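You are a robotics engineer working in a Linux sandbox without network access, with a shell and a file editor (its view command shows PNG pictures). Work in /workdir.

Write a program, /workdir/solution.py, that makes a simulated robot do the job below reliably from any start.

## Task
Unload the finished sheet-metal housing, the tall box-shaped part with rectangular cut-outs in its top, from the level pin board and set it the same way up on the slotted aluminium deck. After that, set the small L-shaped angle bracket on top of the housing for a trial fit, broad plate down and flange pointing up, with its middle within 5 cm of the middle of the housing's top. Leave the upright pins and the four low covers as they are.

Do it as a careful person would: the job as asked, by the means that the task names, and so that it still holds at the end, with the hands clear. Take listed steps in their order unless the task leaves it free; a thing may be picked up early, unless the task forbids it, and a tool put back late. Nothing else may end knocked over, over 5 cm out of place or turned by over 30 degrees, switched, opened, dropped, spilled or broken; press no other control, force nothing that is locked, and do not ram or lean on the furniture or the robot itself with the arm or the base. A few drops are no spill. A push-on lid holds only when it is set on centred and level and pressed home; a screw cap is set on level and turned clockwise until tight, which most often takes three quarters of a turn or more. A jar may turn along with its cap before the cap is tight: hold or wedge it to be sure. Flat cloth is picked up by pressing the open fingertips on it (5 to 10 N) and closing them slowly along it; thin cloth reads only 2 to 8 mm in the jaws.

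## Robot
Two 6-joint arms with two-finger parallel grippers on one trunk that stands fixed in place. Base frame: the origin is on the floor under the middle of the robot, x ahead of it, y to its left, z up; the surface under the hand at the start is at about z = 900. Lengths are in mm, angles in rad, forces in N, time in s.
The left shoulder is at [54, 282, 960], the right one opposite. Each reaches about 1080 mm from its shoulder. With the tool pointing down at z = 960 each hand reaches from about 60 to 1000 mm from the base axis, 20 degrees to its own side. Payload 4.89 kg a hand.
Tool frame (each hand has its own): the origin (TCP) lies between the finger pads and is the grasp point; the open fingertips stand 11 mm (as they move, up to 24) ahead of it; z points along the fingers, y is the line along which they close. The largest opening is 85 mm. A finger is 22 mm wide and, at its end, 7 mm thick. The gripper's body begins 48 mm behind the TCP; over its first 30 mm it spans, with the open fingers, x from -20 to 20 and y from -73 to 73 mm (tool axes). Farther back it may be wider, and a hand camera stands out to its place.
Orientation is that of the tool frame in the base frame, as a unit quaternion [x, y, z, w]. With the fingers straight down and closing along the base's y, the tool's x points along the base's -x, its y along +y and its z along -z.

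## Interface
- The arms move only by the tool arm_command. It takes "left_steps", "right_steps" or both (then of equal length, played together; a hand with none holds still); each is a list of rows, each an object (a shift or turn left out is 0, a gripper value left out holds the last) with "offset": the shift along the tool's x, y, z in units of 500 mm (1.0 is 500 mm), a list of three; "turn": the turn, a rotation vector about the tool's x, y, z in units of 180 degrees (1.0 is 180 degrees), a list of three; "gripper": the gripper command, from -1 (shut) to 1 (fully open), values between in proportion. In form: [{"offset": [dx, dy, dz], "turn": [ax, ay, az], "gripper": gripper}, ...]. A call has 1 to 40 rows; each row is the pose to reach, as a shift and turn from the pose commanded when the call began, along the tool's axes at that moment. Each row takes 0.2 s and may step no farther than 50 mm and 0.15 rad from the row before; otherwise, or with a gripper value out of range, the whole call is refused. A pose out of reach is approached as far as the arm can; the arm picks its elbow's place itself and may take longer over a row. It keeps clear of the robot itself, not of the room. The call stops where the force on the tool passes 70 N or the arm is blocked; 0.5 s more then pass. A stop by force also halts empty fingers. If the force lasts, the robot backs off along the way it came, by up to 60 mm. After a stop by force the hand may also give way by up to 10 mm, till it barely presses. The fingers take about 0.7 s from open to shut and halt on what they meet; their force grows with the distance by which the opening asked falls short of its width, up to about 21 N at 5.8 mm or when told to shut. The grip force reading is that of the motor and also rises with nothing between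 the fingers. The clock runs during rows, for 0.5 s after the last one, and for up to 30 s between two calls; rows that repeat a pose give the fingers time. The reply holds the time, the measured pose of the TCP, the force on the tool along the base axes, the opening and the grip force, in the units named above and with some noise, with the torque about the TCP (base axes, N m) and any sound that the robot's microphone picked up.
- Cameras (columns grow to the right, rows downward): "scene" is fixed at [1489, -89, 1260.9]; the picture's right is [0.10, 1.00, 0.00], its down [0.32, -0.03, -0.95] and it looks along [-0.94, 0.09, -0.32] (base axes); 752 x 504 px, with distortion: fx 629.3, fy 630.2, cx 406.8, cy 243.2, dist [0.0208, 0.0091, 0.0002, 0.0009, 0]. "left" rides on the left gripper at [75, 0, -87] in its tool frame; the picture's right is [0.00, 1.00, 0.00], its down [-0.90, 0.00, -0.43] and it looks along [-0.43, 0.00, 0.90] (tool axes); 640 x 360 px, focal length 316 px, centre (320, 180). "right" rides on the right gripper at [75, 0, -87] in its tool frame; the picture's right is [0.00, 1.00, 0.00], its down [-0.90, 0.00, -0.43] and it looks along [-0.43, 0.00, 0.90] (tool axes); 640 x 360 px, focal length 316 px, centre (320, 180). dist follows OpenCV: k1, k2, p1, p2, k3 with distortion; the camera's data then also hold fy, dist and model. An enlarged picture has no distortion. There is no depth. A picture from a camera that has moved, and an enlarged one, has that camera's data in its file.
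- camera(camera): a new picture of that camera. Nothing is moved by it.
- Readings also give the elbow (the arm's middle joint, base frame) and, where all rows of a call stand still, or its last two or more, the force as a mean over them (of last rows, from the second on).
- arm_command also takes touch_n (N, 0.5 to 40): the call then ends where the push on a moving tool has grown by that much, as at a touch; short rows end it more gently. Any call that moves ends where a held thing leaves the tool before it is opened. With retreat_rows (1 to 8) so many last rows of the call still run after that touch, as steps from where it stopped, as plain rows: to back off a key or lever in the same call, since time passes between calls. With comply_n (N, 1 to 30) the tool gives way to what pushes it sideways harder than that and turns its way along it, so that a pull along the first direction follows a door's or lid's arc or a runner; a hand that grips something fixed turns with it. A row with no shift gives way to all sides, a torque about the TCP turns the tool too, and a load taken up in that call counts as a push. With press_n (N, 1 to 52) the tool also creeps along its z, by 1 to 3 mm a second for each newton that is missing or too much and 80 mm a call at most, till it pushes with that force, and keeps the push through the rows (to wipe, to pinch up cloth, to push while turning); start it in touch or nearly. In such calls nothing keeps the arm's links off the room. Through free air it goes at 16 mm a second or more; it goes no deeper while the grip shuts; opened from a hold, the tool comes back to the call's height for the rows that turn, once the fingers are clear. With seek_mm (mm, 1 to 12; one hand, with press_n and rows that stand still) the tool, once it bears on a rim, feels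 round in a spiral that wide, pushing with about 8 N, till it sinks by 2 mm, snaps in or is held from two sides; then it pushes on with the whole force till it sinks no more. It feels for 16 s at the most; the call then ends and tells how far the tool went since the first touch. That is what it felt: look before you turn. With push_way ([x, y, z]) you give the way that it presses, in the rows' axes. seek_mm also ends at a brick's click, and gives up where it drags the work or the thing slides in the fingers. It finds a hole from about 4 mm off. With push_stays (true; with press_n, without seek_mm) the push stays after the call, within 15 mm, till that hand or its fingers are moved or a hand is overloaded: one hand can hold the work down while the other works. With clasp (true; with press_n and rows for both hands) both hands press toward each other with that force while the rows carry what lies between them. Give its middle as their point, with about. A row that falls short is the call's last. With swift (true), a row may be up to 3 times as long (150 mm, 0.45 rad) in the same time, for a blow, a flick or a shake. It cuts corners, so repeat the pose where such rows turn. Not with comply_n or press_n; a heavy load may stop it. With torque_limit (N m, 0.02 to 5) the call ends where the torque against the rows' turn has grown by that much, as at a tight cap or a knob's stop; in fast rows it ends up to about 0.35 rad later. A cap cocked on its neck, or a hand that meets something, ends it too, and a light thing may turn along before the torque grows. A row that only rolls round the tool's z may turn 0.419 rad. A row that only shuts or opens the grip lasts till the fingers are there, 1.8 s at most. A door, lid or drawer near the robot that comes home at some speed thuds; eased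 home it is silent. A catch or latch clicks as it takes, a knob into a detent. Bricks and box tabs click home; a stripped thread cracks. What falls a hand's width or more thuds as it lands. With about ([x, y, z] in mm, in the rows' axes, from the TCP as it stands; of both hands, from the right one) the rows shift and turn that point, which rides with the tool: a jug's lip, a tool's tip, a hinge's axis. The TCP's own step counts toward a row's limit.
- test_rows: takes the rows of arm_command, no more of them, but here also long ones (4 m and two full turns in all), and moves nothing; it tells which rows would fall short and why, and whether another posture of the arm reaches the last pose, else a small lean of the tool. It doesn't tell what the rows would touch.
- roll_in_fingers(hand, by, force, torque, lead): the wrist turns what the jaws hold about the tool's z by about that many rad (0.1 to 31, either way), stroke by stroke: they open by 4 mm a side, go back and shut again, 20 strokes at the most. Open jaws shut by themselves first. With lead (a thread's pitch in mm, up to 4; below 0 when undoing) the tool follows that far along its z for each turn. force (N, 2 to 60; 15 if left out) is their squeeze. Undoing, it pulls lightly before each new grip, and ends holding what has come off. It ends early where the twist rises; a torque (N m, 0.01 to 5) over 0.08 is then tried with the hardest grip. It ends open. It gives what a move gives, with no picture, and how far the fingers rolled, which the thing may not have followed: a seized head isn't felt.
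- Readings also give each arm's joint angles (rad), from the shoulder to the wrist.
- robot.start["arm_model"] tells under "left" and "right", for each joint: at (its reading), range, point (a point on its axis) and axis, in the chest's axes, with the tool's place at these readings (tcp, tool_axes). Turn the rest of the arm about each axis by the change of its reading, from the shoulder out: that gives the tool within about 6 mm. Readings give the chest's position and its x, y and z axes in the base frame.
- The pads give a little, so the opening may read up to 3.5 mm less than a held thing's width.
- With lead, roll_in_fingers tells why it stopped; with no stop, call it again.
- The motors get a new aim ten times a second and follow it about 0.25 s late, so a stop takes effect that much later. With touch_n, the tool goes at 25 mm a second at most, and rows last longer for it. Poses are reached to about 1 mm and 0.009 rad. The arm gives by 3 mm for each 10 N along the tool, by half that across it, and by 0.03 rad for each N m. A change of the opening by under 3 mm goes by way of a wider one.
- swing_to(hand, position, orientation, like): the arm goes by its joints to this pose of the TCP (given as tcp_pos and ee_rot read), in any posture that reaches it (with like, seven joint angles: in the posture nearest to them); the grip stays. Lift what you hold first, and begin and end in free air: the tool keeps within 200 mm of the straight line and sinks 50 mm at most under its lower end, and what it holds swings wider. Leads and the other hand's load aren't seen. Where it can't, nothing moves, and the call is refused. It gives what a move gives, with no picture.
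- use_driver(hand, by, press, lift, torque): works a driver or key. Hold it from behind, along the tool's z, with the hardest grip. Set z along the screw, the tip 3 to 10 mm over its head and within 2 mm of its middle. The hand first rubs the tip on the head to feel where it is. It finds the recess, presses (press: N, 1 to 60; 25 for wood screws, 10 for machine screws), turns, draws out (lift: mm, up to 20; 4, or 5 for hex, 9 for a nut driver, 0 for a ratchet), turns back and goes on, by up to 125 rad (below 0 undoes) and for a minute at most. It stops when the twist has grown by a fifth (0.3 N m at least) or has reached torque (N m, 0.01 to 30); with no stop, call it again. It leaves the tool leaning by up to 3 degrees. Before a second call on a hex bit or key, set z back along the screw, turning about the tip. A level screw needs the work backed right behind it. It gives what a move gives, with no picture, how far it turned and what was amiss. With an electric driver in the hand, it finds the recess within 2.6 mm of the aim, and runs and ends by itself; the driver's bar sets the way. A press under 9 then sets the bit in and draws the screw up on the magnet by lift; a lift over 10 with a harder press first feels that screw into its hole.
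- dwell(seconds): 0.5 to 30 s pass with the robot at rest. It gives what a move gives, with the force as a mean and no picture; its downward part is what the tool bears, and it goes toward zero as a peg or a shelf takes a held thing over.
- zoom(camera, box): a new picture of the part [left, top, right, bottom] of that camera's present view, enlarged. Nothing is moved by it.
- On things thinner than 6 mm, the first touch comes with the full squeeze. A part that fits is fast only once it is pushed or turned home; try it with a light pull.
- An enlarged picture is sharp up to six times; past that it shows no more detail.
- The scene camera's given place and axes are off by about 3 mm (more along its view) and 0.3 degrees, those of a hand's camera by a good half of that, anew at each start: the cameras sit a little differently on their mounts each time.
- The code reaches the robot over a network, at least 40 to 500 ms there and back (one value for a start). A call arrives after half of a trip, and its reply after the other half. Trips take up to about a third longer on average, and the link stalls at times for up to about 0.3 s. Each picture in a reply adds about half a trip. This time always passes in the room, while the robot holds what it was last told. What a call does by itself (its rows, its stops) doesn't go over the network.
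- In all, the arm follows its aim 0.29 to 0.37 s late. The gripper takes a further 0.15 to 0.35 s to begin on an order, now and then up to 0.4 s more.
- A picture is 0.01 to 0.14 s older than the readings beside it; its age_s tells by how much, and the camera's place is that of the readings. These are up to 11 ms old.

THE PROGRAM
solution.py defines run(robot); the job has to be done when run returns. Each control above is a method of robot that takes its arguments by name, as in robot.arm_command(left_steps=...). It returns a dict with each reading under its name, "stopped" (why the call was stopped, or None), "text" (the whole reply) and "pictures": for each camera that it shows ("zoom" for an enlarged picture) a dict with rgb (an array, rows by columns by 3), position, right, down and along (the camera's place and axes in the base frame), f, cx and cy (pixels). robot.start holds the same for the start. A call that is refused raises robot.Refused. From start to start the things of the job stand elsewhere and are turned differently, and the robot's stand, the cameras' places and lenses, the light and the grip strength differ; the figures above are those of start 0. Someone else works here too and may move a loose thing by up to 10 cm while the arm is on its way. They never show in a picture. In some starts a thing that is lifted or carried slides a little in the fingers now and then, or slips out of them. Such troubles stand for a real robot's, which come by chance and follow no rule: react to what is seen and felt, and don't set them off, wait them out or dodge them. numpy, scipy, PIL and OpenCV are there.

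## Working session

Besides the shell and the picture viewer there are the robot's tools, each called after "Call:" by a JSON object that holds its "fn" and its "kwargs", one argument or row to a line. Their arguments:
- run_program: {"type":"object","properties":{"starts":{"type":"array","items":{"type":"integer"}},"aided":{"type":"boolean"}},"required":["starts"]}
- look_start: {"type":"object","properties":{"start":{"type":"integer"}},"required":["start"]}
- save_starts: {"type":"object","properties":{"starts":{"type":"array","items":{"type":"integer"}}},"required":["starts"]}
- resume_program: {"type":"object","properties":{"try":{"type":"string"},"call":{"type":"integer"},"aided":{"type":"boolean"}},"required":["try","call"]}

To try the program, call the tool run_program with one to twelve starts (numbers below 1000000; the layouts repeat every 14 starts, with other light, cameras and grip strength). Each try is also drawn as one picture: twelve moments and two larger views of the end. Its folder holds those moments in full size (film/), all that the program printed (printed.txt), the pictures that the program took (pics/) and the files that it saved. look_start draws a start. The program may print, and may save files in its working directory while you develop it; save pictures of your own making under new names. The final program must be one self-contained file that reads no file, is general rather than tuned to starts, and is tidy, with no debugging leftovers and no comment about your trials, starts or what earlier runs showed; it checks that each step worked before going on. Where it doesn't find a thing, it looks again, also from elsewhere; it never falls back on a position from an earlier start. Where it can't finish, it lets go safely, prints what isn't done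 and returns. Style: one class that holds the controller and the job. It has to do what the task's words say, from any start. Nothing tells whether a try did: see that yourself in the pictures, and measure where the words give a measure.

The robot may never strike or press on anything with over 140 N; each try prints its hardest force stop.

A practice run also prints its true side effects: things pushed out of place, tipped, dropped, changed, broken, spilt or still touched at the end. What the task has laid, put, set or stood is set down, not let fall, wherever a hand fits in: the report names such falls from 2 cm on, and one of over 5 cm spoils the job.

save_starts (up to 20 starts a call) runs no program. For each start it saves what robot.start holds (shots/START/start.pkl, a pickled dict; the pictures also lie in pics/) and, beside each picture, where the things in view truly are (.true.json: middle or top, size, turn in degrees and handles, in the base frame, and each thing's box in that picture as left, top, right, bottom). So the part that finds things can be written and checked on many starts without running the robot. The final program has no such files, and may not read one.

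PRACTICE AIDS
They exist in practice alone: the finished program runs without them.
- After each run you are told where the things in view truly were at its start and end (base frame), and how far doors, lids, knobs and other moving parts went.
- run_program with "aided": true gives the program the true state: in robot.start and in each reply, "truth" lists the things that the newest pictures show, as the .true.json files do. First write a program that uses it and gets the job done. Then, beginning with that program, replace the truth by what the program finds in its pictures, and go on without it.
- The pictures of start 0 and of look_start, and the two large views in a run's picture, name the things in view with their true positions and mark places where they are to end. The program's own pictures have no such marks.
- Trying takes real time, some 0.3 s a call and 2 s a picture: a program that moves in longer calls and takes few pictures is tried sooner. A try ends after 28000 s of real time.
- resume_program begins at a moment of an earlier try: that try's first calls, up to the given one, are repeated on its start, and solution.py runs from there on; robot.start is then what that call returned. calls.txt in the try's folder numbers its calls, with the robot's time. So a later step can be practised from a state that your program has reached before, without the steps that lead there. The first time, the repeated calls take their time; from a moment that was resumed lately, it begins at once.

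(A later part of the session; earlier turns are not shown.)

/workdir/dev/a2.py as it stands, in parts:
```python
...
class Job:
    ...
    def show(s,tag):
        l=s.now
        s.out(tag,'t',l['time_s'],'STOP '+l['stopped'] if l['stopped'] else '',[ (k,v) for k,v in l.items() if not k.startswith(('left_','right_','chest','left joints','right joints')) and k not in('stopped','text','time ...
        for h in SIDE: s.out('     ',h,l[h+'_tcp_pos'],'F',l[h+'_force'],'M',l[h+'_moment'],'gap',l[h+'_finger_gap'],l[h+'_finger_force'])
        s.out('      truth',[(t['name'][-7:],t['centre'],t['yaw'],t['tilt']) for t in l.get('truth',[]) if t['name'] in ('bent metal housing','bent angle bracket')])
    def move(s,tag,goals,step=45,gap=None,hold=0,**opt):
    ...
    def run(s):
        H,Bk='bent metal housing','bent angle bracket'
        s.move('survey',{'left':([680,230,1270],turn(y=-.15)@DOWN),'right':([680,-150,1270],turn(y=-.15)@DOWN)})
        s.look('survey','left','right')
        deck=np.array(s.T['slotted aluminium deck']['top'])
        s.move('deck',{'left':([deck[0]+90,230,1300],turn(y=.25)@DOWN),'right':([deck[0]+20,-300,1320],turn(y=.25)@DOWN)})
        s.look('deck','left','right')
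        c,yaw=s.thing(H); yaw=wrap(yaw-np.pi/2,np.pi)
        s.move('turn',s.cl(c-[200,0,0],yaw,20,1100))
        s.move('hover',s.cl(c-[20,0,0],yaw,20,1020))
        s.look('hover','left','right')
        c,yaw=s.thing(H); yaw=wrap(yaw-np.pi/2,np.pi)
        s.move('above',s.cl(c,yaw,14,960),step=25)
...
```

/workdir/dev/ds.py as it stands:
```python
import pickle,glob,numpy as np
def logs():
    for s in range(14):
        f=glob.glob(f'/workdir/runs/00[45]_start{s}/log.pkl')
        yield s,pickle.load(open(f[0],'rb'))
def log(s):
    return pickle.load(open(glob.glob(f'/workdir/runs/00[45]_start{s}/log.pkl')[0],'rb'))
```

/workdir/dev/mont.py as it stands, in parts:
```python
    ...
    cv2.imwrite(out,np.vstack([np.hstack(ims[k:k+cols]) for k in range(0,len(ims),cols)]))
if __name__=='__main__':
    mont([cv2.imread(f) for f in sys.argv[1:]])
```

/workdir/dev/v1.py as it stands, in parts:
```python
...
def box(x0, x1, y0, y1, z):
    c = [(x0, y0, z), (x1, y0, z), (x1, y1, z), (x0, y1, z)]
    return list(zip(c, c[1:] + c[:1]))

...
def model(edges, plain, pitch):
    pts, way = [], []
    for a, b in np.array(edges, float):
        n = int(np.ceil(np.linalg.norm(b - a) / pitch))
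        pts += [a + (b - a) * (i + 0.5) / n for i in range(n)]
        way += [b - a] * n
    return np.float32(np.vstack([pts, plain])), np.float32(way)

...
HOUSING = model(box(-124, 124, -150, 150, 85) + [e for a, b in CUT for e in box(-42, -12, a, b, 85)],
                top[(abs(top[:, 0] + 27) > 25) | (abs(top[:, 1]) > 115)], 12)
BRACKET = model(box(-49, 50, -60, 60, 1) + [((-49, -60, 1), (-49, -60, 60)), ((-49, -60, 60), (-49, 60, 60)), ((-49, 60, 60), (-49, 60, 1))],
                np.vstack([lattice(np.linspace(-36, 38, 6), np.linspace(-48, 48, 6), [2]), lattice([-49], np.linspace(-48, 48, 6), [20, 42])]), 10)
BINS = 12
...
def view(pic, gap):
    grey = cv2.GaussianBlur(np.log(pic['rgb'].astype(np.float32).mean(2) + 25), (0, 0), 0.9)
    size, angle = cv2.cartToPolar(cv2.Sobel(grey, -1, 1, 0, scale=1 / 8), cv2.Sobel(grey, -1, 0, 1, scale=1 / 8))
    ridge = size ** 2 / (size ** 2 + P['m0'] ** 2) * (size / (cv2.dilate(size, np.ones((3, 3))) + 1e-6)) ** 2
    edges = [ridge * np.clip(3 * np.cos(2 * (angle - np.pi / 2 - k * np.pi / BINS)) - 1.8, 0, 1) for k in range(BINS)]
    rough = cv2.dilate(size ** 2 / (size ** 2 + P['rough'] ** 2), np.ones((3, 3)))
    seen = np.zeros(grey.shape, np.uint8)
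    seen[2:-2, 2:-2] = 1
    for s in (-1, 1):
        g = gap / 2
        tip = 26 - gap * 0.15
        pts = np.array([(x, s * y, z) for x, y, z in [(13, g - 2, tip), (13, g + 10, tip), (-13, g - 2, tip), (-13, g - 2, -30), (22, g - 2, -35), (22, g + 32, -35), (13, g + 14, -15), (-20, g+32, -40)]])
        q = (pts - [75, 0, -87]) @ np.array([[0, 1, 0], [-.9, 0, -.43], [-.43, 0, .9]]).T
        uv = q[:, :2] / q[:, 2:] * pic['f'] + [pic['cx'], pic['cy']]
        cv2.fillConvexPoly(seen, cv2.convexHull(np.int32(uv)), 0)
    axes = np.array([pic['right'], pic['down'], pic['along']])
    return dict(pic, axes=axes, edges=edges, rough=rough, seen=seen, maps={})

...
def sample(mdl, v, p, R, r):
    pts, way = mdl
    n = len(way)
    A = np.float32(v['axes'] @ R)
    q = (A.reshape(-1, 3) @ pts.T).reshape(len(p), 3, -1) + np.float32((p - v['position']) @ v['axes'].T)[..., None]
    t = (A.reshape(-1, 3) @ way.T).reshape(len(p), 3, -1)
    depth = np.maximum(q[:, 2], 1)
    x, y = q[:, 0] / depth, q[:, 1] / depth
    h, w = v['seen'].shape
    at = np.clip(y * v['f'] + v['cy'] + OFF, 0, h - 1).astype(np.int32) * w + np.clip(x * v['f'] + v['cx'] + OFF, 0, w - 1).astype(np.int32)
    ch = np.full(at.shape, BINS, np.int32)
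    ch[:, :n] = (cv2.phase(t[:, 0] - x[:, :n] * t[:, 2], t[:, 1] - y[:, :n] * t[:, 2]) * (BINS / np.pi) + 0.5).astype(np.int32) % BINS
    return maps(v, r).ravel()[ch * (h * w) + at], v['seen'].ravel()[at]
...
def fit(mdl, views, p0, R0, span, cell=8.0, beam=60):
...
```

View /workdir/dev/v.png

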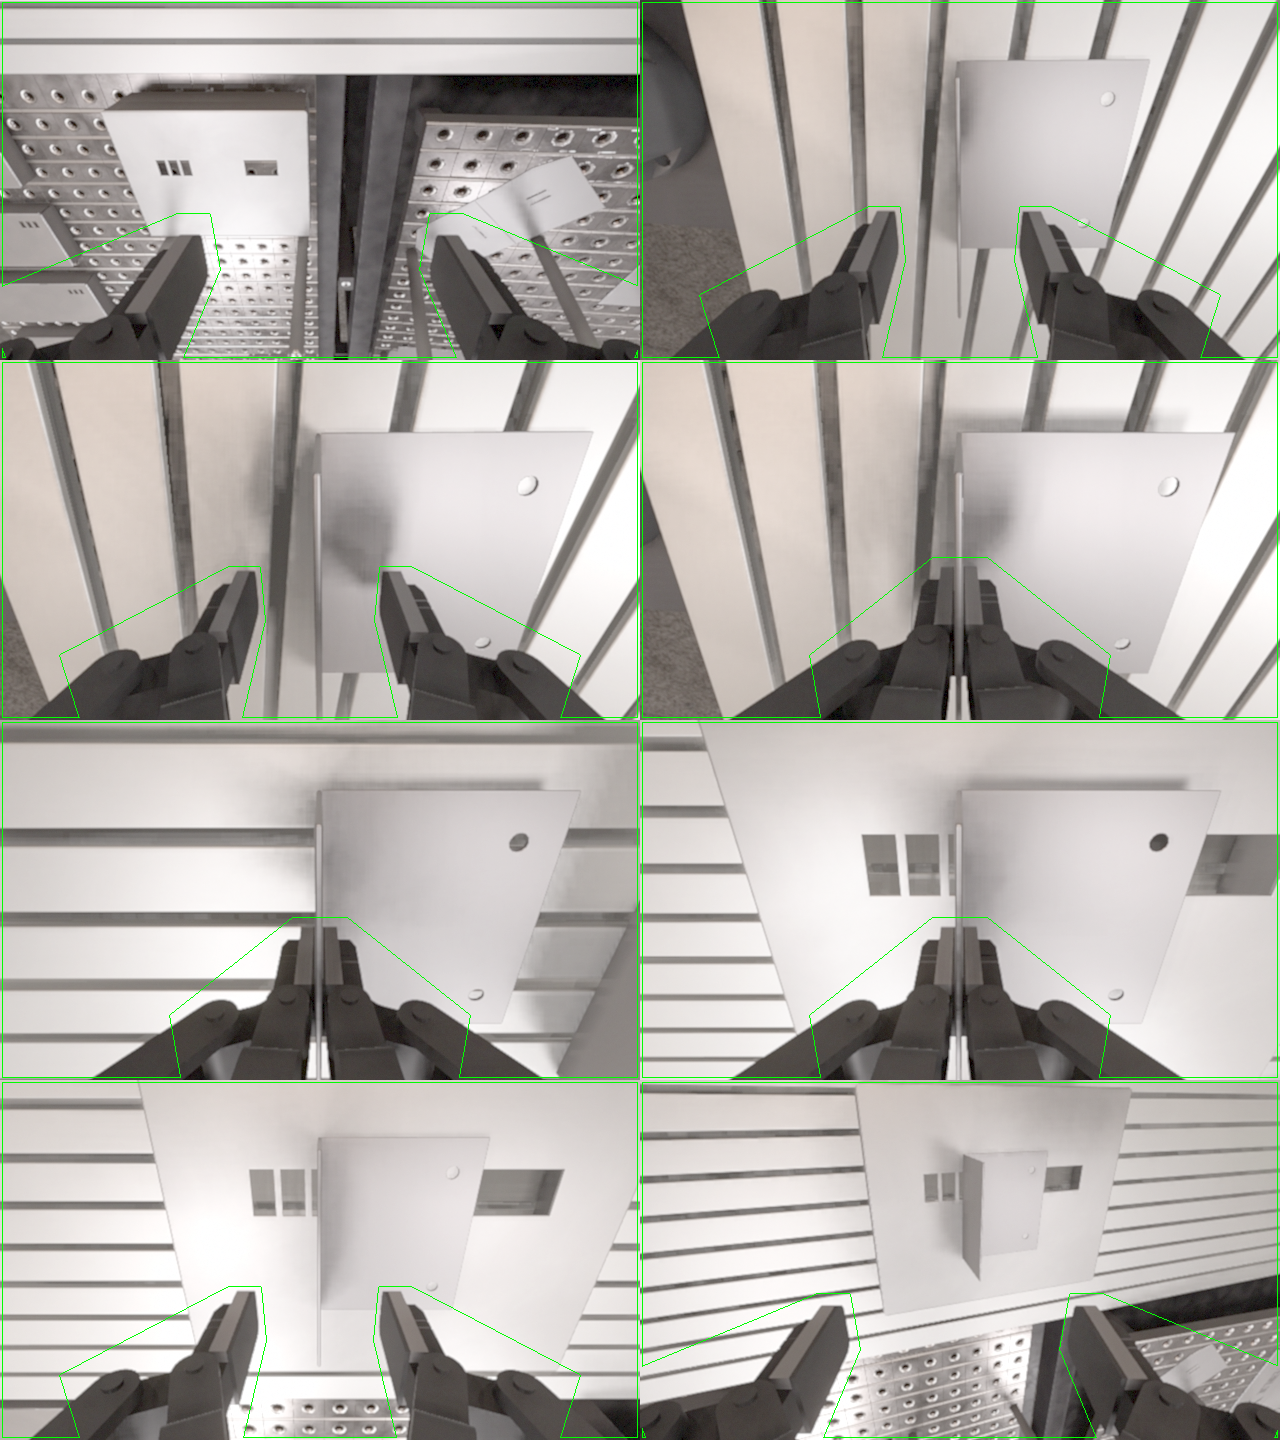

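```bash
cd /workdir/dev; python3 - <<'E'
s=open('v1.py').read()
a=s.index("    for s in (-1, 1):\n        g = gap"); b=s.index("    axes = np.array")
s=s[:a]+"""    tip = 15 + 30 * (gap / 85) ** 3
    finger = np.array([(-10, tip), (40, tip), (72, 92), (145, 102), (260, 195), (-25, 195)]) + [1.35 * gap, 0]
    for s in (-1, 1):
        cv2.fillPoly(seen, [np.int32(finger * [s, 1] * pic['f'] / 316 + [pic['cx'], pic['cy']])], 0)
"""+s[b:]
s=s.replace("BRACKET = model(box(-49, 50, -60, 60, 1) +","ring=[(31 + 4.2 * np.cos(a), 4.2 * np.sin(a), 2) for a in np.arange(7) * np.pi / 3]\nBRACKET = model(box(-49, 50, -60, 60, 1.5) + [(np.add(a,(0,y,0)),np.add(b,(0,y,0))) for y in (-40,40) for a,b in zip(ring,ring[1:])] +")
s=s.replace("np.linspace(-36, 38, 6), np.linspace(-48, 48, 6), [2]","np.linspace(-36, 38, 6), [-50, -28, -9, 9, 28, 50], [2]")
open('v1.py','w').write(s)
E
cat > t2.py <<'E'
from ds import *; from v1 import *; import time,sys
H,B='bent metal housing','bent angle bracket'
def wrap(a,p=2*np.pi): return (a+p/2)%p-p/2
def tr(l,n):
    t=l['truth'][n]; return np.r_[t['centre'][:2],t['foot_top_z'][0]],np.radians(t['yaw'])-(np.pi/2 if n==H else 0),t['tilt']
def rep(tag,l,n,res,t0):
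    p,R,q=res; c,y,tilt=tr(l,n)
    print(f'{tag:10s} err',np.round(p-c,1),'yaw %.1f'%np.degrees(wrap(np.arctan2(R[1,0],R[0,0])-y)),{k:round(float(v),2) for k,v in q.items()},'tilt',tilt,'%.1fs'%(time.time()-t0))
if __name__=='__main__':
  rng=np.random.default_rng(0)
  for s,L in logs():
    print('start',s,[round(l['pic']['f']) for l in L[:2]],tr(L[3],H)[0],L[3]['truth'].get(B,{}).get('centre'),L[0]['truth']['slotted aluminium deck']['top'])
    for tag in ('survey','hover','above','placed','final'):
        ls=[l for l in L if l['tag']==tag][:2]; t0=time.time()
        vs=[view(l['pic'],l['gap']) for l in ls]
        c,y,_=tr(ls[-1],H)
        if tag=='survey': res=fit(HOUSING,vs,np.array([880,50,825.]),np.eye(3),[200,300,7,0,0,.4])
        else: res=fit(HOUSING,vs,c+np.r_[rng.uniform(-80,80,2),0],np.eye(3),[110,110,7,0,0,.3])
        rep(tag,ls[-1],H,res,t0)
E
python3 t2.py
```

```text
start 0 [316, 316] [889.  13. 825.] [351.0, -201.0, 930.0] [460.0, 130.0, 900.0]
survey     err [-0.5 -2.  -0.5] yaw 0.0 {'q': 0.38, 'e': 0.84, 'pl': 0.1, 'vis': 1.0} tilt 0 0.7s
hover      err [-0.6  0.7 -1.5] yaw 0.0 {'q': 0.4, 'e': 0.83, 'pl': 0.14, 'vis': 0.96} tilt 0 0.3s
above      err [-0.4  0.6 -1.5] yaw 0.2 {'q': 0.34, 'e': 0.73, 'pl': 0.14, 'vis': 0.8} tilt 0 0.4s
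placed     err [ 0.1  0.5 -1.5] yaw 0.0 {'q': 0.41, 'e': 0.84, 'pl': 0.14, 'vis': 0.95} tilt 0 0.2s
final      err [ 1.1 -0.8 -1.5] yaw 0.2 {'q': 0.22, 'e': 0.65, 'pl': -0.03, 'vis': 1.0} tilt 0 0.2s
start 1 [316, 316] [889. 113. 825.] [444.0, -308.0, 930.0] [460.0, 230.0, 900.0]
survey     err [-1.  -1.  -1.5] yaw 0.2 {'q': 0.39, 'e': 0.85, 'pl': 0.1, 'vis': 1.0} tilt 0 0.6s
hover      err [-0.   2.1 -3.5] yaw 0.2 {'q': 0.32, 'e': 0.71, 'pl': 0.13, 'vis': 0.96} tilt 0 0.3s
above      err [ 0.5  1.9 -3.5] yaw 0.0 {'q': 0.26, 'e': 0.61, 'pl': 0.13, 'vis': 0.82} tilt 0 0.4s
placed     err [ 0.7  2.4 -3. ] yaw 0.0 {'q': 0.35, 'e': 0.76, 'pl': 0.14, 'vis': 0.96} tilt 0 0.3s
final      err [-2.3 -1.4 -1.5] yaw 0.0 {'q': 0.22, 'e': 0.61, 'pl': 0.06, 'vis': 0.84} tilt 0 0.2s
start 2 [316, 316] [839.  63. 825.] [426.0, -169.0, 930.0] [410.0, 180.0, 900.0]
survey     err [ 2.5  1.  -4. ] yaw 0.2 {'q': 0.35, 'e': 0.79, 'pl': 0.1, 'vis': 1.0} tilt 0 0.6s
hover      err [ 1.1  0.1 -5. ] yaw 0.5 {'q': 0.39, 'e': 0.82, 'pl': 0.13, 'vis': 0.96} tilt 0 0.3s
above      err [ 1.5  0.1 -6. ] yaw 0.8 {'q': 0.37, 'e': 0.79, 'pl': 0.13, 'vis': 0.64} tilt 0 0.4s
placed     err [ 0.5  0.4 -4.5] yaw -0.1 {'q': 0.37, 'e': 0.83, 'pl': 0.14, 'vis': 0.31} tilt 0 0.7s
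final      err [ 1.8 -0.9 -6. ] yaw -0.1 {'q': 0.16, 'e': 0.49, 'pl': 0.11, 'vis': 0.62} tilt 0 0.4s
start 3 [316, 316] [939.  13. 825.] [537.0, -439.0, 930.0] [510.0, 130.0, 900.0]
survey     err [-1. -1. -1.] yaw 0.2 {'q': 0.4, 'e': 0.85, 'pl': 0.1, 'vis': 1.0} tilt 0 0.7s
hover      err [ 1.   1.9 -2.5] yaw 0.0 {'q': 0.34, 'e': 0.74, 'pl': 0.13, 'vis': 0.96} tilt 0 0.3s
above      err [ 1.1  1.9 -4. ] yaw 0.2 {'q': 0.32, 'e': 0.7, 'pl': 0.13, 'vis': 0.81} tilt 0 0.4s
placed     err [ 1.2  3.1 -5. ] yaw 0.0 {'q': 0.36, 'e': 0.78, 'pl': 0.14, 'vis': 0.96} tilt 0 0.3s
final      err [-1.3 -0.8 -0.5] yaw -0.2 {'q': 0.34, 'e': 0.75, 'pl': 0.13, 'vis': 1.0} tilt 0 0.2s
start 4 [316, 316] [839.  13. 825.] [527.0, -327.0, 930.0] [410.0, 130.0, 900.0]
survey     err [ 0.5 -0.5 -3.5] yaw 0.0 {'q': 0.37, 'e': 0.82, 'pl': 0.1, 'vis': 1.0} tilt 0 0.6s
hover      err [-0.4  0.4 -3.5] yaw -0.2 {'q': 0.34, 'e': 0.74, 'pl': 0.13, 'vis': 0.96} tilt 0 0.4s
above      err [ 0.1 -0.4 -2.5] yaw -0.5 {'q': 0.37, 'e': 0.77, 'pl': 0.14, 'vis': 0.8} tilt 0 0.5s
placed     err [ 0.7 -0.2 -3.5] yaw -0.7 {'q': 0.37, 'e': 0.78, 'pl': 0.14, 'vis': 0.95} tilt 0 0.3s
final      err [ 1.4 -0.8 -2.5] yaw -0.2 {'q': 0.34, 'e': 0.76, 'pl': 0.13, 'vis': 0.81} tilt 0 0.4s
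start 5 [316, 316] [939.  63. 825.] [631.0, -233.0, 930.0] [510.0, 180.0, 900.0]
survey     err [-0.5 -0.5 -2. ] yaw 0.0 {'q': 0.39, 'e': 0.83, 'pl': 0.11, 'vis': 1.0} tilt 0 0.8s
hover      err [-0.6  2.5 -3. ] yaw -0.2 {'q': 0.34, 'e': 0.75, 'pl': 0.13, 'vis': 0.96} tilt 0 0.4s
above      err [-0.9  2.6 -3. ] yaw -0.2 {'q': 0.35, 'e': 0.75, 'pl': 0.13, 'vis': 0.8} tilt 0 0.5s
placed     err [ 0.2  2.9 -2.5] yaw 0.0 {'q': 0.38, 'e': 0.79, 'pl': 0.14, 'vis': 0.95} tilt 0 0.4s
final      err [-1.7 -0.8 -2. ] yaw 0.0 {'q': 0.26, 'e': 0.69, 'pl': 0.05, 'vis': 1.0} tilt 0 0.4s
start 6 [316, 316] [839.  13. 825.] [445.0, -406.0, 930.0] [410.0, 130.0, 900.0]
survey     err [-3.  0.  3.] yaw -0.2 {'q': 0.32, 'e': 0.73, 'pl': 0.1, 'vis': 1.0} tilt 0 0.7s
hover      err [0.4 1.7 1.5] yaw -0.2 {'q': 0.35, 'e': 0.76, 'pl': 0.13, 'vis': 0.96} tilt 0 0.3s
above      err [0.4 1.8 2. ] yaw -0.2 {'q': 0.32, 'e': 0.71, 'pl': 0.13, 'vis': 0.78} tilt 0 0.5s
placed     err [0.2 1.9 1.5] yaw -0.5 {'q': 0.37, 'e': 0.79, 'pl': 0.14, 'vis': 0.95} tilt 0 0.4s
final      err [-2.2 -1.   2.5] yaw -0.2 {'q': 0.36, 'e': 0.79, 'pl': 0.13, 'vis': 0.97} tilt 0 0.4s
start 7 [316, 316] [889.  63. 825.] [359.0, -185.0, 930.0] [460.0, 180.0, 900.0]
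survey     err [-0.5 -1.   0. ] yaw 0.2 {'q': 0.37, 'e': 0.82, 'pl': 0.1, 'vis': 1.0} tilt 0 0.8s
hover      err [-0.9  2.4 -3.5] yaw 0.5 {'q': 0.3, 'e': 0.68, 'pl': 0.13, 'vis': 0.96} tilt 0 0.3s
above      err [-0.6  1.3 -4. ] yaw 0.2 {'q': 0.26, 'e': 0.63, 'pl': 0.12, 'vis': 0.66} tilt 0 0.4s
placed     err [-0.3  1.3 -1. ] yaw -0.7 {'q': 0.37, 'e': 0.79, 'pl': 0.14, 'vis': 0.95} tilt 0 0.4s
final      err [-2.  -1.1 -1. ] yaw -0.2 {'q': 0.19, 'e': 0.62, 'pl': -0.03, 'vis': 0.93} tilt 0 0.3s
start 8 [316, 316] [889.  63. 825.] [408.0, -102.0, 930.0] [460.0, 180.0, 900.0]
survey     err [-3.  0.  0.] yaw 0.0 {'q': 0.35, 'e': 0.79, 'pl': 0.1, 'vis': 1.0} tilt 0 0.9s
hover      err [ 0.8  2.  -1.5] yaw -0.2 {'q': 0.39, 'e': 0.81, 'pl': 0.13, 'vis': 0.96} tilt 0 0.5s
above      err [ -2.1 -16.8  -1.5] yaw -0.1 {'q': 0.3, 'e': 0.79, 'pl': 0.13, 'vis': 0.22} tilt 0 0.6s
placed     err [   8.9 -168.6    7.5] yaw 17.2 {'q': 0.03, 'e': 0.38, 'pl': -0.05, 'vis': 0.63} tilt 90 0.4s
final      err [126.2 162.8  -2.5] yaw 8.5 {'q': -0.04, 'e': 0.21, 'pl': 0.04, 'vis': 0.74} tilt 90 0.5s
start 9 [316, 316] [889.  63. 825.] [407.0, -407.0, 930.0] [460.0, 180.0, 900.0]
survey     err [-2.5 -2.  -1.5] yaw 0.0 {'q': 0.31, 'e': 0.73, 'pl': 0.1, 'vis': 1.0} tilt 0 1.0s
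hover      err [-0.   1.7 -1.5] yaw -0.2 {'q': 0.4, 'e': 0.83, 'pl': 0.13, 'vis': 0.96} tilt 0 0.4s
above      err [-0.5  1.5 -1. ] yaw -0.2 {'q': 0.4, 'e': 0.82, 'pl': 0.13, 'vis': 0.78} tilt 0 0.6s
placed     err [-0.8  1.7 -0.5] yaw 0.0 {'q': 0.46, 'e': 0.92, 'pl': 0.14, 'vis': 0.95} tilt 0 0.4s
final      err [-0.7 -1.4 -1.5] yaw -0.5 {'q': 0.26, 'e': 0.67, 'pl': 0.06, 'vis': 1.0} tilt 0 0.4s
start 10 [316, 316] [839.  63. 825.] [604.0, -389.0, 930.0] [410.0, 180.0, 900.0]
survey     err [ 0.  -2.  -4.5] yaw -0.2 {'q': 0.36, 'e': 0.8, 'pl': 0.1, 'vis': 1.0} tilt 0 1.0s
hover      err [ 0.2  3.6 -3.5] yaw -0.2 {'q': 0.31, 'e': 0.7, 'pl': 0.13, 'vis': 0.97} tilt 0 0.5s
above      err [ 0.2  2.7 -2.5] yaw -0.2 {'q': 0.35, 'e': 0.75, 'pl': 0.13, 'vis': 0.79} tilt 0 0.5s
placed     err [-0.2  4.5 -5. ] yaw -0.2 {'q': 0.36, 'e': 0.77, 'pl': 0.14, 'vis': 0.96} tilt 0 0.4s
final      err [-0.7 -0.9 -4. ] yaw -0.2 {'q': 0.34, 'e': 0.78, 'pl': 0.11, 'vis': 0.8} tilt 0 0.3s
start 11 [316, 316] [939. 113. 825.] [660.0, -124.0, 930.0] [510.0, 230.0, 900.0]
survey     err [-1.  -1.5  1. ] yaw 0.0 {'q': 0.36, 'e': 0.81, 'pl': 0.09, 'vis': 1.0} tilt 0 0.9s
hover      err [-1.1 -0.9  1.5] yaw -0.5 {'q': 0.41, 'e': 0.84, 'pl': 0.13, 'vis': 0.95} tilt 0 0.4s
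above      err [-2.1 -0.6  2. ] yaw 0.0 {'q': 0.38, 'e': 0.79, 'pl': 0.13, 'vis': 0.76} tilt 0 0.5s
placed     err [-1.1 -1.3  2.5] yaw -0.5 {'q': 0.38, 'e': 0.8, 'pl': 0.14, 'vis': 0.93} tilt 0 0.3s
final      err [ 0.5 -1.8  0. ] yaw -0.2 {'q': 0.27, 'e': 0.68, 'pl': 0.06, 'vis': 1.0} tilt 0 0.3s
start 12 [316, 316] [889.  63. 825.] [291.0, -293.0, 930.0] [460.0, 180.0, 900.0]
survey     err [ 3.  -1.  -4.5] yaw 0.0 {'q': 0.34, 'e': 0.78, 'pl': 0.08, 'vis': 1.0} tilt 0 0.9s
hover      err [-0.2  0.1 -4.5] yaw -0.5 {'q': 0.36, 'e': 0.77, 'pl': 0.13, 'vis': 0.96} tilt 0 0.4s
above      err [-0.6  0.1 -4. ] yaw -0.2 {'q': 0.39, 'e': 0.81, 'pl': 0.13, 'vis': 0.81} tilt 0 0.5s
placed     err [ 0.3  0.2 -4. ] yaw 0.0 {'q': 0.37, 'e': 0.79, 'pl': 0.14, 'vis': 0.95} tilt 0 0.4s
final      err [ 1.8 -1.7 -2.5] yaw 0.0 {'q': 0.24, 'e': 0.66, 'pl': 0.04, 'vis': 1.0} tilt 0 0.4s
start 13 [316, 316] [889.  63. 825.] [578.0, -275.0, 930.0] [460.0, 180.0, 900.0]
survey     err [ 1.5  0.  -4.5] yaw 0.0 {'q': 0.37, 'e': 0.82, 'pl': 0.09, 'vis': 1.0} tilt 0 1.1s
hover      err [-0.9 -1.3 -1.5] yaw -0.2 {'q': 0.39, 'e': 0.81, 'pl': 0.14, 'vis': 0.96} tilt 0 0.4s
above      err [-0.7 -1.  -1. ] yaw 0.0 {'q': 0.36, 'e': 0.76, 'pl': 0.14, 'vis': 0.78} tilt 0 0.6s
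placed     err [ 3.5 -2.4 -5.5] yaw 0.2 {'q': 0.41, 'e': 0.87, 'pl': 0.12, 'vis': 0.64} tilt 0 0.4s
final      err [ 1.3 -1.5 -1. ] yaw 0.2 {'q': 0.29, 'e': 0.73, 'pl': 0.05, 'vis': 0.67} tilt 0 0.4s
```

```bash
cd /workdir/dev; cat > t3.py <<'E'
from t2 import *
rng=np.random.default_rng(0)
for s,L in logs():
    print('start',s,L[3]['truth'].get(B,{}).get('centre'),L[0]['truth']['slotted aluminium deck']['top'])
    dx=L[0]['truth']['slotted aluminium deck']['top'][0]
    for tag,hand in (('survey','right'),('deck','left'),('deck','right'),('bracket','right'),('bhover','right'),('babove','right'),('set','right'),('final','')):
        ls=[l for l in L if l['tag']==tag and hand in l['hand']][:1 if hand else 2]; t0=time.time()
        if not ls: continue
        vs=[view(l['pic'],l['gap']) for l in ls]
        l=ls[-1]
        if B not in l['truth']: l=L[3]
        c,y,_=tr(l,B)
        if tag in('survey','deck'): res=fit(BRACKET,vs,np.array([dx,vs[0]['position'][1],900.]),np.eye(3),[230,400,0,0,0,np.pi])
        else: res=fit(BRACKET,vs,c+np.r_[rng.uniform(-80,80,2),0],np.eye(3),[120,120,7,0,0,np.pi])
        rep(tag+hand[:1],l,B,res,t0)
E
python3 t3.py | sed "s/'//g"
```

```text
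start 0 [351.0, -201.0, 930.0] [460.0, 130.0, 900.0]
surveyr    err [ 222.5 -249.1    0. ] yaw -141.8 {q: 0.66, e: 0.96, pl: 0.0, vis: 0.19} tilt 0 0.9s
deckl      err [-65. 159.   0.] yaw 128.0 {q: 0.66, e: 0.96, pl: 0.0, vis: 0.15} tilt 0 1.0s
deckr      err [ 0.5 -2.4  0. ] yaw 0.8 {q: 0.22, e: 0.76, pl: -0.18, vis: 1.0} tilt 0 1.2s
bracketr   err [ 0.4 -1.3 -0.5] yaw 0.2 {q: 0.27, e: 0.8, pl: -0.13, vis: 1.0} tilt 0 0.3s
bhoverr    err [-0.4 -0.9 -0.5] yaw 0.2 {q: 0.29, e: 0.82, pl: -0.1, vis: 1.0} tilt 0 0.4s
babover    err [-2.9 -5.5  0. ] yaw 0.3 {q: 0.32, e: 0.8, pl: 0.05, vis: 0.75} tilt 0 0.5s
setr       err [-0.9 -0.3  0.5] yaw -0.2 {q: 0.28, e: 0.84, pl: -0.15, vis: 0.9} tilt 0 0.5s
final      err [-1.5 -1.4  1.5] yaw 0.2 {q: 0.24, e: 0.74, pl: -0.09, vis: 1.0} tilt 0 0.9s
start 1 [444.0, -308.0, 930.0] [460.0, 230.0, 900.0]
surveyr    err [128. 307.   0.] yaw 87.4 {q: 0.53, e: 0.83, pl: 0.0, vis: 0.21} tilt 0 1.2s
deckl      err [-159.5  826.     0. ] yaw 176.5 {q: 0.66, e: 0.96, pl: 0.0, vis: 0.15} tilt 0 1.4s
deckr      err [-198.    29.4    0. ] yaw 177.0 {q: 0.12, e: 0.44, pl: 0.08, vis: 0.38} tilt 0 1.2s
bracketr   err [-1.  -0.6 -5.5] yaw 0.3 {q: 0.26, e: 0.8, pl: -0.14, vis: 1.0} tilt 0 0.4s
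bhoverr    err [-0.8  0.9 -2. ] yaw -0.2 {q: 0.29, e: 0.85, pl: -0.14, vis: 1.0} tilt 0 0.4s
babover    err [-0.3  0.6 -1.5] yaw 0.8 {q: 0.26, e: 0.81, pl: -0.18, vis: 0.9} tilt 0 0.5s
setr       err [0.6 0.6 0. ] yaw 0.2 {q: 0.27, e: 0.84, pl: -0.16, vis: 0.89} tilt 0 0.5s
final      err [0.5 0.6 0. ] yaw 0.2 {q: 0.25, e: 0.78, pl: -0.15, vis: 0.97} tilt 0 0.8s
start 2 [426.0, -169.0, 930.0] [410.0, 180.0, 900.0]
surveyr    err [ 145.  -295.5    0. ] yaw 120.6 {q: 0.65, e: 0.95, pl: 0.0, vis: 0.16} tilt 0 1.0s
deckl      err [0.  4.9 0. ] yaw -0.4 {q: 0.24, e: 0.71, pl: -0.05, vis: 1.0} tilt 0 1.4s
deckr      err [ 2.5 -0.4  0. ] yaw -0.9 {q: 0.21, e: 0.73, pl: -0.16, vis: 1.0} tilt 0 1.1s
bracketr   err [-85.5  65.9   2.5] yaw -133.3 {q: 0.2, e: 0.56, pl: 0.09, vis: 0.21} tilt 0 0.4s
bhoverr    err [-27.7  94.6   7.5] yaw -57.1 {q: 0.12, e: 0.47, pl: 0.04, vis: 0.82} tilt 0 0.4s
babover    err [ 3.   3.9 -0.5] yaw 0.7 {q: 0.35, e: 0.88, pl: 0.02, vis: 0.25} tilt 0 0.5s
setr       err [ 0.6  3.9 -3. ] yaw -0.2 {q: 0.26, e: 0.7, pl: 0.09, vis: 0.64} tilt 0 0.5s
final      err [ 1.7  3.6 -4.5] yaw 0.3 {q: 0.3, e: 0.77, pl: 0.07, vis: 0.71} tilt 0 1.0s
start 3 [537.0, -439.0, 930.0] [510.0, 130.0, 900.0]
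surveyr    err [ 39. 556.   0.] yaw -69.4 {q: 0.43, e: 0.73, pl: 0.0, vis: 0.24} tilt 0 1.1s
deckl      err [-118.   318.1    0. ] yaw -159.0 {q: 0.66, e: 0.96, pl: 0.0, vis: 0.15} tilt 0 1.0s
deckr      err [-241.   170.9    0. ] yaw -159.5 {q: 0.1, e: 0.4, pl: 0.11, vis: 0.4} tilt 0 1.2s
bracketr   err [-0.8  0.2 -6. ] yaw 0.2 {q: 0.21, e: 0.75, pl: -0.19, vis: 1.0} tilt 0 0.3s
bhoverr    err [ 0.1 -0.6 -2. ] yaw -0.3 {q: 0.25, e: 0.78, pl: -0.12, vis: 1.0} tilt 0 0.4s
babover    err [ 1.1 -0.9 -1. ] yaw 0.2 {q: 0.27, e: 0.8, pl: -0.14, vis: 0.93} tilt 0 0.5s
setr       err [ 0.2  3.3 -1.5] yaw -0.4 {q: 0.3, e: 0.79, pl: 0.01, vis: 0.72} tilt 0 0.4s
final      err [-0.6  3.7  1.5] yaw -0.4 {q: 0.17, e: 0.61, pl: -0.08, vis: 1.0} tilt 0 0.7s
start 4 [527.0, -327.0, 930.0] [410.0, 130.0, 900.0]
surveyr    err [ 42.5 311.6   0. ] yaw 99.8 {q: 0.33, e: 0.63, pl: 0.0, vis: 0.2} tilt 0 1.0s
deckl      err [-291.5  796.6    0. ] yaw -170.0 {q: 0.67, e: 0.97, pl: 0.0, vis: 0.15} tilt 0 1.2s
deckr      err [-1.5 -2.2  0. ] yaw 0.0 {q: 0.22, e: 0.72, pl: -0.11, vis: 1.0} tilt 0 1.2s
bracketr   err [66.4 93.  -5.5] yaw 10.8 {q: 0.53, e: 0.87, pl: 0.15, vis: 0.12} tilt 0 0.3s
bhoverr    err [-0.9  1.1 -2.5] yaw -0.5 {q: 0.24, e: 0.77, pl: -0.13, vis: 1.0} tilt 0 0.4s
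babover    err [ 0.7 -0.1  1. ] yaw -0.5 {q: 0.28, e: 0.84, pl: -0.16, vis: 0.9} tilt 0 0.5s
setr       err [ 1.8  0.7 -2. ] yaw -0.4 {q: 0.25, e: 0.75, pl: -0.06, vis: 0.9} tilt 0 0.4s
final      err [ 1.9  0.7 -1. ] yaw 0.2 {q: 0.27, e: 0.72, pl: -0.02, vis: 1.0} tilt 0 0.8s
start 5 [631.0, -233.0, 930.0] [510.0, 180.0, 900.0]
surveyr    err [-57.  314.8   0. ] yaw -58.4 {q: 0.45, e: 0.75, pl: 0.0, vis: 0.24} tilt 0 1.0s
deckl      err [-293.5  321.3    0. ] yaw -148.0 {q: 0.66, e: 0.96, pl: 0.0, vis: 0.15} tilt 0 1.1s
deckr      err [-3.5 -1.4  0. ] yaw -0.1 {q: 0.18, e: 0.69, pl: -0.18, vis: 1.0} tilt 0 1.2s
bracketr   err [-2.6 -1.2 -6. ] yaw -0.1 {q: 0.21, e: 0.74, pl: -0.18, vis: 1.0} tilt 0 0.3s
bhoverr    err [-0.3 -0.6 -2.5] yaw 0.4 {q: 0.25, e: 0.75, pl: -0.09, vis: 1.0} tilt 0 0.4s
babover    err [-1.2 -1.  -3.5] yaw -0.7 {q: 0.25, e: 0.76, pl: -0.11, vis: 0.93} tilt 0 0.5s
setr       err [-1.9 -1.1  1. ] yaw -0.4 {q: 0.26, e: 0.78, pl: -0.1, vis: 0.9} tilt 0 0.4s
final      err [-0.1  0.8 -2.5] yaw 0.2 {q: 0.24, e: 0.68, pl: 0.0, vis: 1.0} tilt 0 0.7s
start 6 [445.0, -406.0, 930.0] [410.0, 130.0, 900.0]
surveyr    err [157.5 -51.3   0. ] yaw 101.2 {q: 0.18, e: 0.5, pl: 0.14, vis: 0.38} tilt 0 0.9s
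deckl      err [-212.   544.6    0. ] yaw 11.0 {q: 0.67, e: 0.97, pl: 0.0, vis: 0.15} tilt 0 1.0s
deckr      err [-252.    28.9    0. ] yaw 11.0 {q: 0.09, e: 0.38, pl: 0.13, vis: 0.4} tilt 0 1.2s
bracketr   err [ 0.2 -0.2 -0.5] yaw 0.2 {q: 0.29, e: 0.68, pl: 0.11, vis: 0.29} tilt 0 0.3s
bhoverr    err [-1.5 -2.6  6. ] yaw 0.2 {q: 0.22, e: 0.72, pl: -0.11, vis: 1.0} tilt 0 0.4s
babover    err [-1.2 -2.5  5.5] yaw 0.2 {q: 0.24, e: 0.76, pl: -0.11, vis: 1.0} tilt 0 0.4s
setr       err [-175.6  -56.8   -7.5] yaw -169.8 {q: 0.0, e: 0.3, pl: 0.0, vis: 0.0} tilt 0 0.3s
final      err [-5.6  0.9  2. ] yaw -0.8 {q: 0.16, e: 0.62, pl: -0.12, vis: 0.9} tilt 0 0.6s
start 7 [359.0, -185.0, 930.0] [460.0, 180.0, 900.0]
surveyr    err [ 217.5 -192.1    0. ] yaw -173.9 {q: 0.39, e: 0.69, pl: 0.0, vis: 0.23} tilt 0 1.1s
deckl      err [-63.5 110.6   0. ] yaw 97.5 {q: 0.57, e: 0.87, pl: 0.0, vis: 0.17} tilt 0 1.3s
deckr      err [-1.5 -2.5  0. ] yaw 0.1 {q: 0.24, e: 0.74, pl: -0.08, vis: 1.0} tilt 0 1.1s
bracketr   err [-0.3 -1.7 -3.5] yaw 0.1 {q: 0.25, e: 0.78, pl: -0.14, vis: 1.0} tilt 0 0.3s
bhoverr    err [-0.5 -0.3 -1.5] yaw 0.7 {q: 0.27, e: 0.79, pl: -0.1, vis: 1.0} tilt 0 0.4s
babover    err [-0.5  0.5  0. ] yaw 0.1 {q: 0.26, e: 0.8, pl: -0.14, vis: 0.93} tilt 0 0.5s
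setr       err [1.7 1.2 1. ] yaw 0.3 {q: 0.25, e: 0.79, pl: -0.14, vis: 0.9} tilt 0 0.4s
final      err [-0.2  0.1  1.5] yaw 0.3 {q: 0.19, e: 0.65, pl: -0.07, vis: 1.0} tilt 0 0.6s
start 8 [408.0, -102.0, 930.0] [460.0, 180.0, 900.0]
surveyr    err [159.5 243.6   0. ] yaw -21.6 {q: 0.62, e: 0.92, pl: 0.0, vis: 0.2} tilt 0 1.0s
deckl      err [-1.5 -1.3  0. ] yaw -0.0 {q: 0.21, e: 0.68, pl: -0.04, vis: 0.89} tilt 0 1.1s
deckr      err [-2.5 -0.3  0. ] yaw -0.5 {q: 0.28, e: 0.79, pl: -0.08, vis: 1.0} tilt 0 1.1s
bracketr   err [-2.3  0.6 -3.5] yaw -0.4 {q: 0.21, e: 0.73, pl: -0.16, vis: 1.0} tilt 0 0.3s
bhoverr    err [-2.8 -1.3 -2. ] yaw 0.1 {q: 0.25, e: 0.78, pl: -0.12, vis: 1.0} tilt 0 0.4s
babover    err [-1.7 -1.  -2.5] yaw 0.1 {q: 0.26, e: 0.8, pl: -0.14, vis: 0.93} tilt 0 0.5s
setr       err [-1.7 -1.9  1. ] yaw -179.8 {q: 0.16, e: 0.52, pl: 0.05, vis: 1.0} tilt 0 0.4s
final      err [-3.1 -1.4  1.5] yaw -0.1 {q: 0.09, e: 0.51, pl: -0.12, vis: 1.0} tilt 0 0.7s
start 9 [407.0, -407.0, 930.0] [460.0, 180.0, 900.0]
surveyr    err [163.  552.3   0. ] yaw -95.6 {q: 0.63, e: 0.93, pl: 0.0, vis: 0.2} tilt 0 1.1s
deckl      err [-119.   592.6    0. ] yaw -6.0 {q: 0.67, e: 0.97, pl: 0.0, vis: 0.15} tilt 0 1.3s
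deckr      err [-2.  -2.5  0. ] yaw 0.7 {q: 0.22, e: 0.74, pl: -0.15, vis: 1.0} tilt 0 1.2s
bracketr   err [-1.1 -2.1 -3.5] yaw 0.2 {q: 0.25, e: 0.78, pl: -0.13, vis: 1.0} tilt 0 0.3s
bhoverr    err [-0.6  1.2  0.5] yaw 0.7 {q: 0.27, e: 0.77, pl: -0.07, vis: 1.0} tilt 0 0.4s
babover    err [-0.   0.7 -1. ] yaw 0.2 {q: 0.27, e: 0.79, pl: -0.12, vis: 0.93} tilt 0 0.5s
setr       err [ 0.3  0.1 -1. ] yaw 0.2 {q: 0.24, e: 0.76, pl: -0.11, vis: 0.9} tilt 0 0.4s
final      err [ 0.9 -0.4 -1.5] yaw 0.2 {q: 0.22, e: 0.65, pl: 0.01, vis: 1.0} tilt 0 0.7s
start 10 [604.0, -389.0, 930.0] [410.0, 180.0, 900.0]
surveyr    err [-3.5  1.2  0. ] yaw -0.5 {q: 0.34, e: 0.72, pl: 0.12, vis: 0.36} tilt 0 0.9s
deckl      err [-367.   892.2    0. ] yaw -68.5 {q: 0.67, e: 0.97, pl: 0.0, vis: 0.15} tilt 0 1.3s
deckr      err [-412.   241.8    0. ] yaw -69.0 {q: 0.13, e: 0.44, pl: 0.12, vis: 0.38} tilt 0 1.2s
bracketr   err [-11.7  84.7  -6. ] yaw -69.5 {q: 0.07, e: 0.33, pl: 0.14, vis: 0.15} tilt 0 0.3s
bhoverr    err [-1.2  0.8 -2. ] yaw -0.5 {q: 0.24, e: 0.75, pl: -0.1, vis: 1.0} tilt 0 0.4s
babover    err [-0.9  1.2 -3.5] yaw -0.5 {q: 0.26, e: 0.8, pl: -0.15, vis: 0.91} tilt 0 0.5s
setr       err [-0.2 -0.  -2.5] yaw -0.4 {q: 0.28, e: 0.83, pl: -0.14, vis: 0.9} tilt 0 0.5s
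final      err [-0.   0.1 -3. ] yaw -0.4 {q: 0.26, e: 0.76, pl: -0.1, vis: 1.0} tilt 0 0.8s
start 11 [660.0, -124.0, 930.0] [510.0, 230.0, 900.0]
surveyr    err [-0.5 -1.8  0. ] yaw -0.4 {q: 0.26, e: 0.71, pl: 0.03, vis: 0.68} tilt 0 1.1s
deckl      err [-2.   1.4  0. ] yaw 0.6 {q: 0.2, e: 0.66, pl: -0.06, vis: 1.0} tilt 0 1.1s
deckr      err [  43.5 -407.     0. ] yaw -59.6 {q: 0.22, e: 0.54, pl: 0.15, vis: 0.23} tilt 0 1.1s
bracketr   err [ 0.8 -2.5  1. ] yaw 0.1 {q: 0.24, e: 0.75, pl: -0.13, vis: 1.0} tilt 0 0.3s
bhoverr    err [ 0.6 -2.4  4. ] yaw 0.1 {q: 0.27, e: 0.79, pl: -0.09, vis: 1.0} tilt 0 0.4s
babover    err [-5.2 13.5  4.5] yaw 1.2 {q: 0.22, e: 0.69, pl: 0.01, vis: 0.65} tilt 0 0.5s
setr       err [ 0.2 -1.9  6.5] yaw -0.5 {q: 0.25, e: 0.77, pl: -0.12, vis: 0.94} tilt 0 0.5s
final      err [-1.9 -0.8  1. ] yaw -0.5 {q: 0.19, e: 0.66, pl: -0.09, vis: 1.0} tilt 0 0.7s
start 12 [291.0, -293.0, 930.0] [460.0, 180.0, 900.0]
surveyr    err [277.  -40.4   0. ] yaw -6.6 {q: 0.48, e: 0.78, pl: 0.0, vis: 0.21} tilt 0 1.1s
deckl      err [ -7.  174.5   0. ] yaw 82.5 {q: 0.66, e: 0.96, pl: 0.0, vis: 0.15} tilt 0 1.0s
deckr      err [ 363.  -244.2    0. ] yaw -6.6 {q: 0.24, e: 0.57, pl: 0.14, vis: 0.21} tilt 0 1.1s
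bracketr   err [ 0.6 -2.7 -2.5] yaw 0.1 {q: 0.25, e: 0.78, pl: -0.13, vis: 1.0} tilt 0 0.2s
bhoverr    err [ 0.6 -0.   1.5] yaw 0.6 {q: 0.25, e: 0.76, pl: -0.12, vis: 1.0} tilt 0 0.3s
babover    err [ 0.9 -1.3 -0.5] yaw 0.6 {q: 0.27, e: 0.81, pl: -0.15, vis: 0.9} tilt 0 0.3s
setr       err [0.1 0.1 0.5] yaw -0.5 {q: 0.25, e: 0.8, pl: -0.14, vis: 0.91} tilt 0 0.3s
final      err [-0.1 -2.9 -2. ] yaw 0.0 {q: 0.18, e: 0.64, pl: -0.1, vis: 1.0} tilt 0 0.4s
start 13 [578.0, -275.0, 930.0] [460.0, 180.0, 900.0]
surveyr    err [ -7.  354.5   0. ] yaw -97.6 {q: 0.59, e: 0.89, pl: 0.0, vis: 0.2} tilt 0 0.6s
deckl      err [-290.5   99.9    0. ] yaw -7.5 {q: 0.66, e: 0.96, pl: 0.0, vis: 0.15} tilt 0 0.7s
deckr      err [ 0.5 -2.3  0. ] yaw -0.3 {q: 0.18, e: 0.7, pl: -0.2, vis: 1.0} tilt 0 0.7s
bracketr   err [ 2.3 -1.8 -3. ] yaw 0.2 {q: 0.24, e: 0.77, pl: -0.14, vis: 1.0} tilt 0 0.2s
bhoverr    err [-1.4 -0.8  4. ] yaw 0.2 {q: 0.27, e: 0.78, pl: -0.08, vis: 1.0} tilt 0 0.3s
babover    err [-0.9 -0.9  2. ] yaw 0.2 {q: 0.26, e: 0.8, pl: -0.16, vis: 0.89} tilt 0 0.4s
setr       err [ 0.9 -1.8  2.5] yaw 0.7 {q: 0.27, e: 0.83, pl: -0.14, vis: 0.9} tilt 0 0.3s
final      err [ 1.  -1.4  2.5] yaw 0.2 {q: 0.24, e: 0.8, pl: -0.16, vis: 0.86} tilt 0 0.6s
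```

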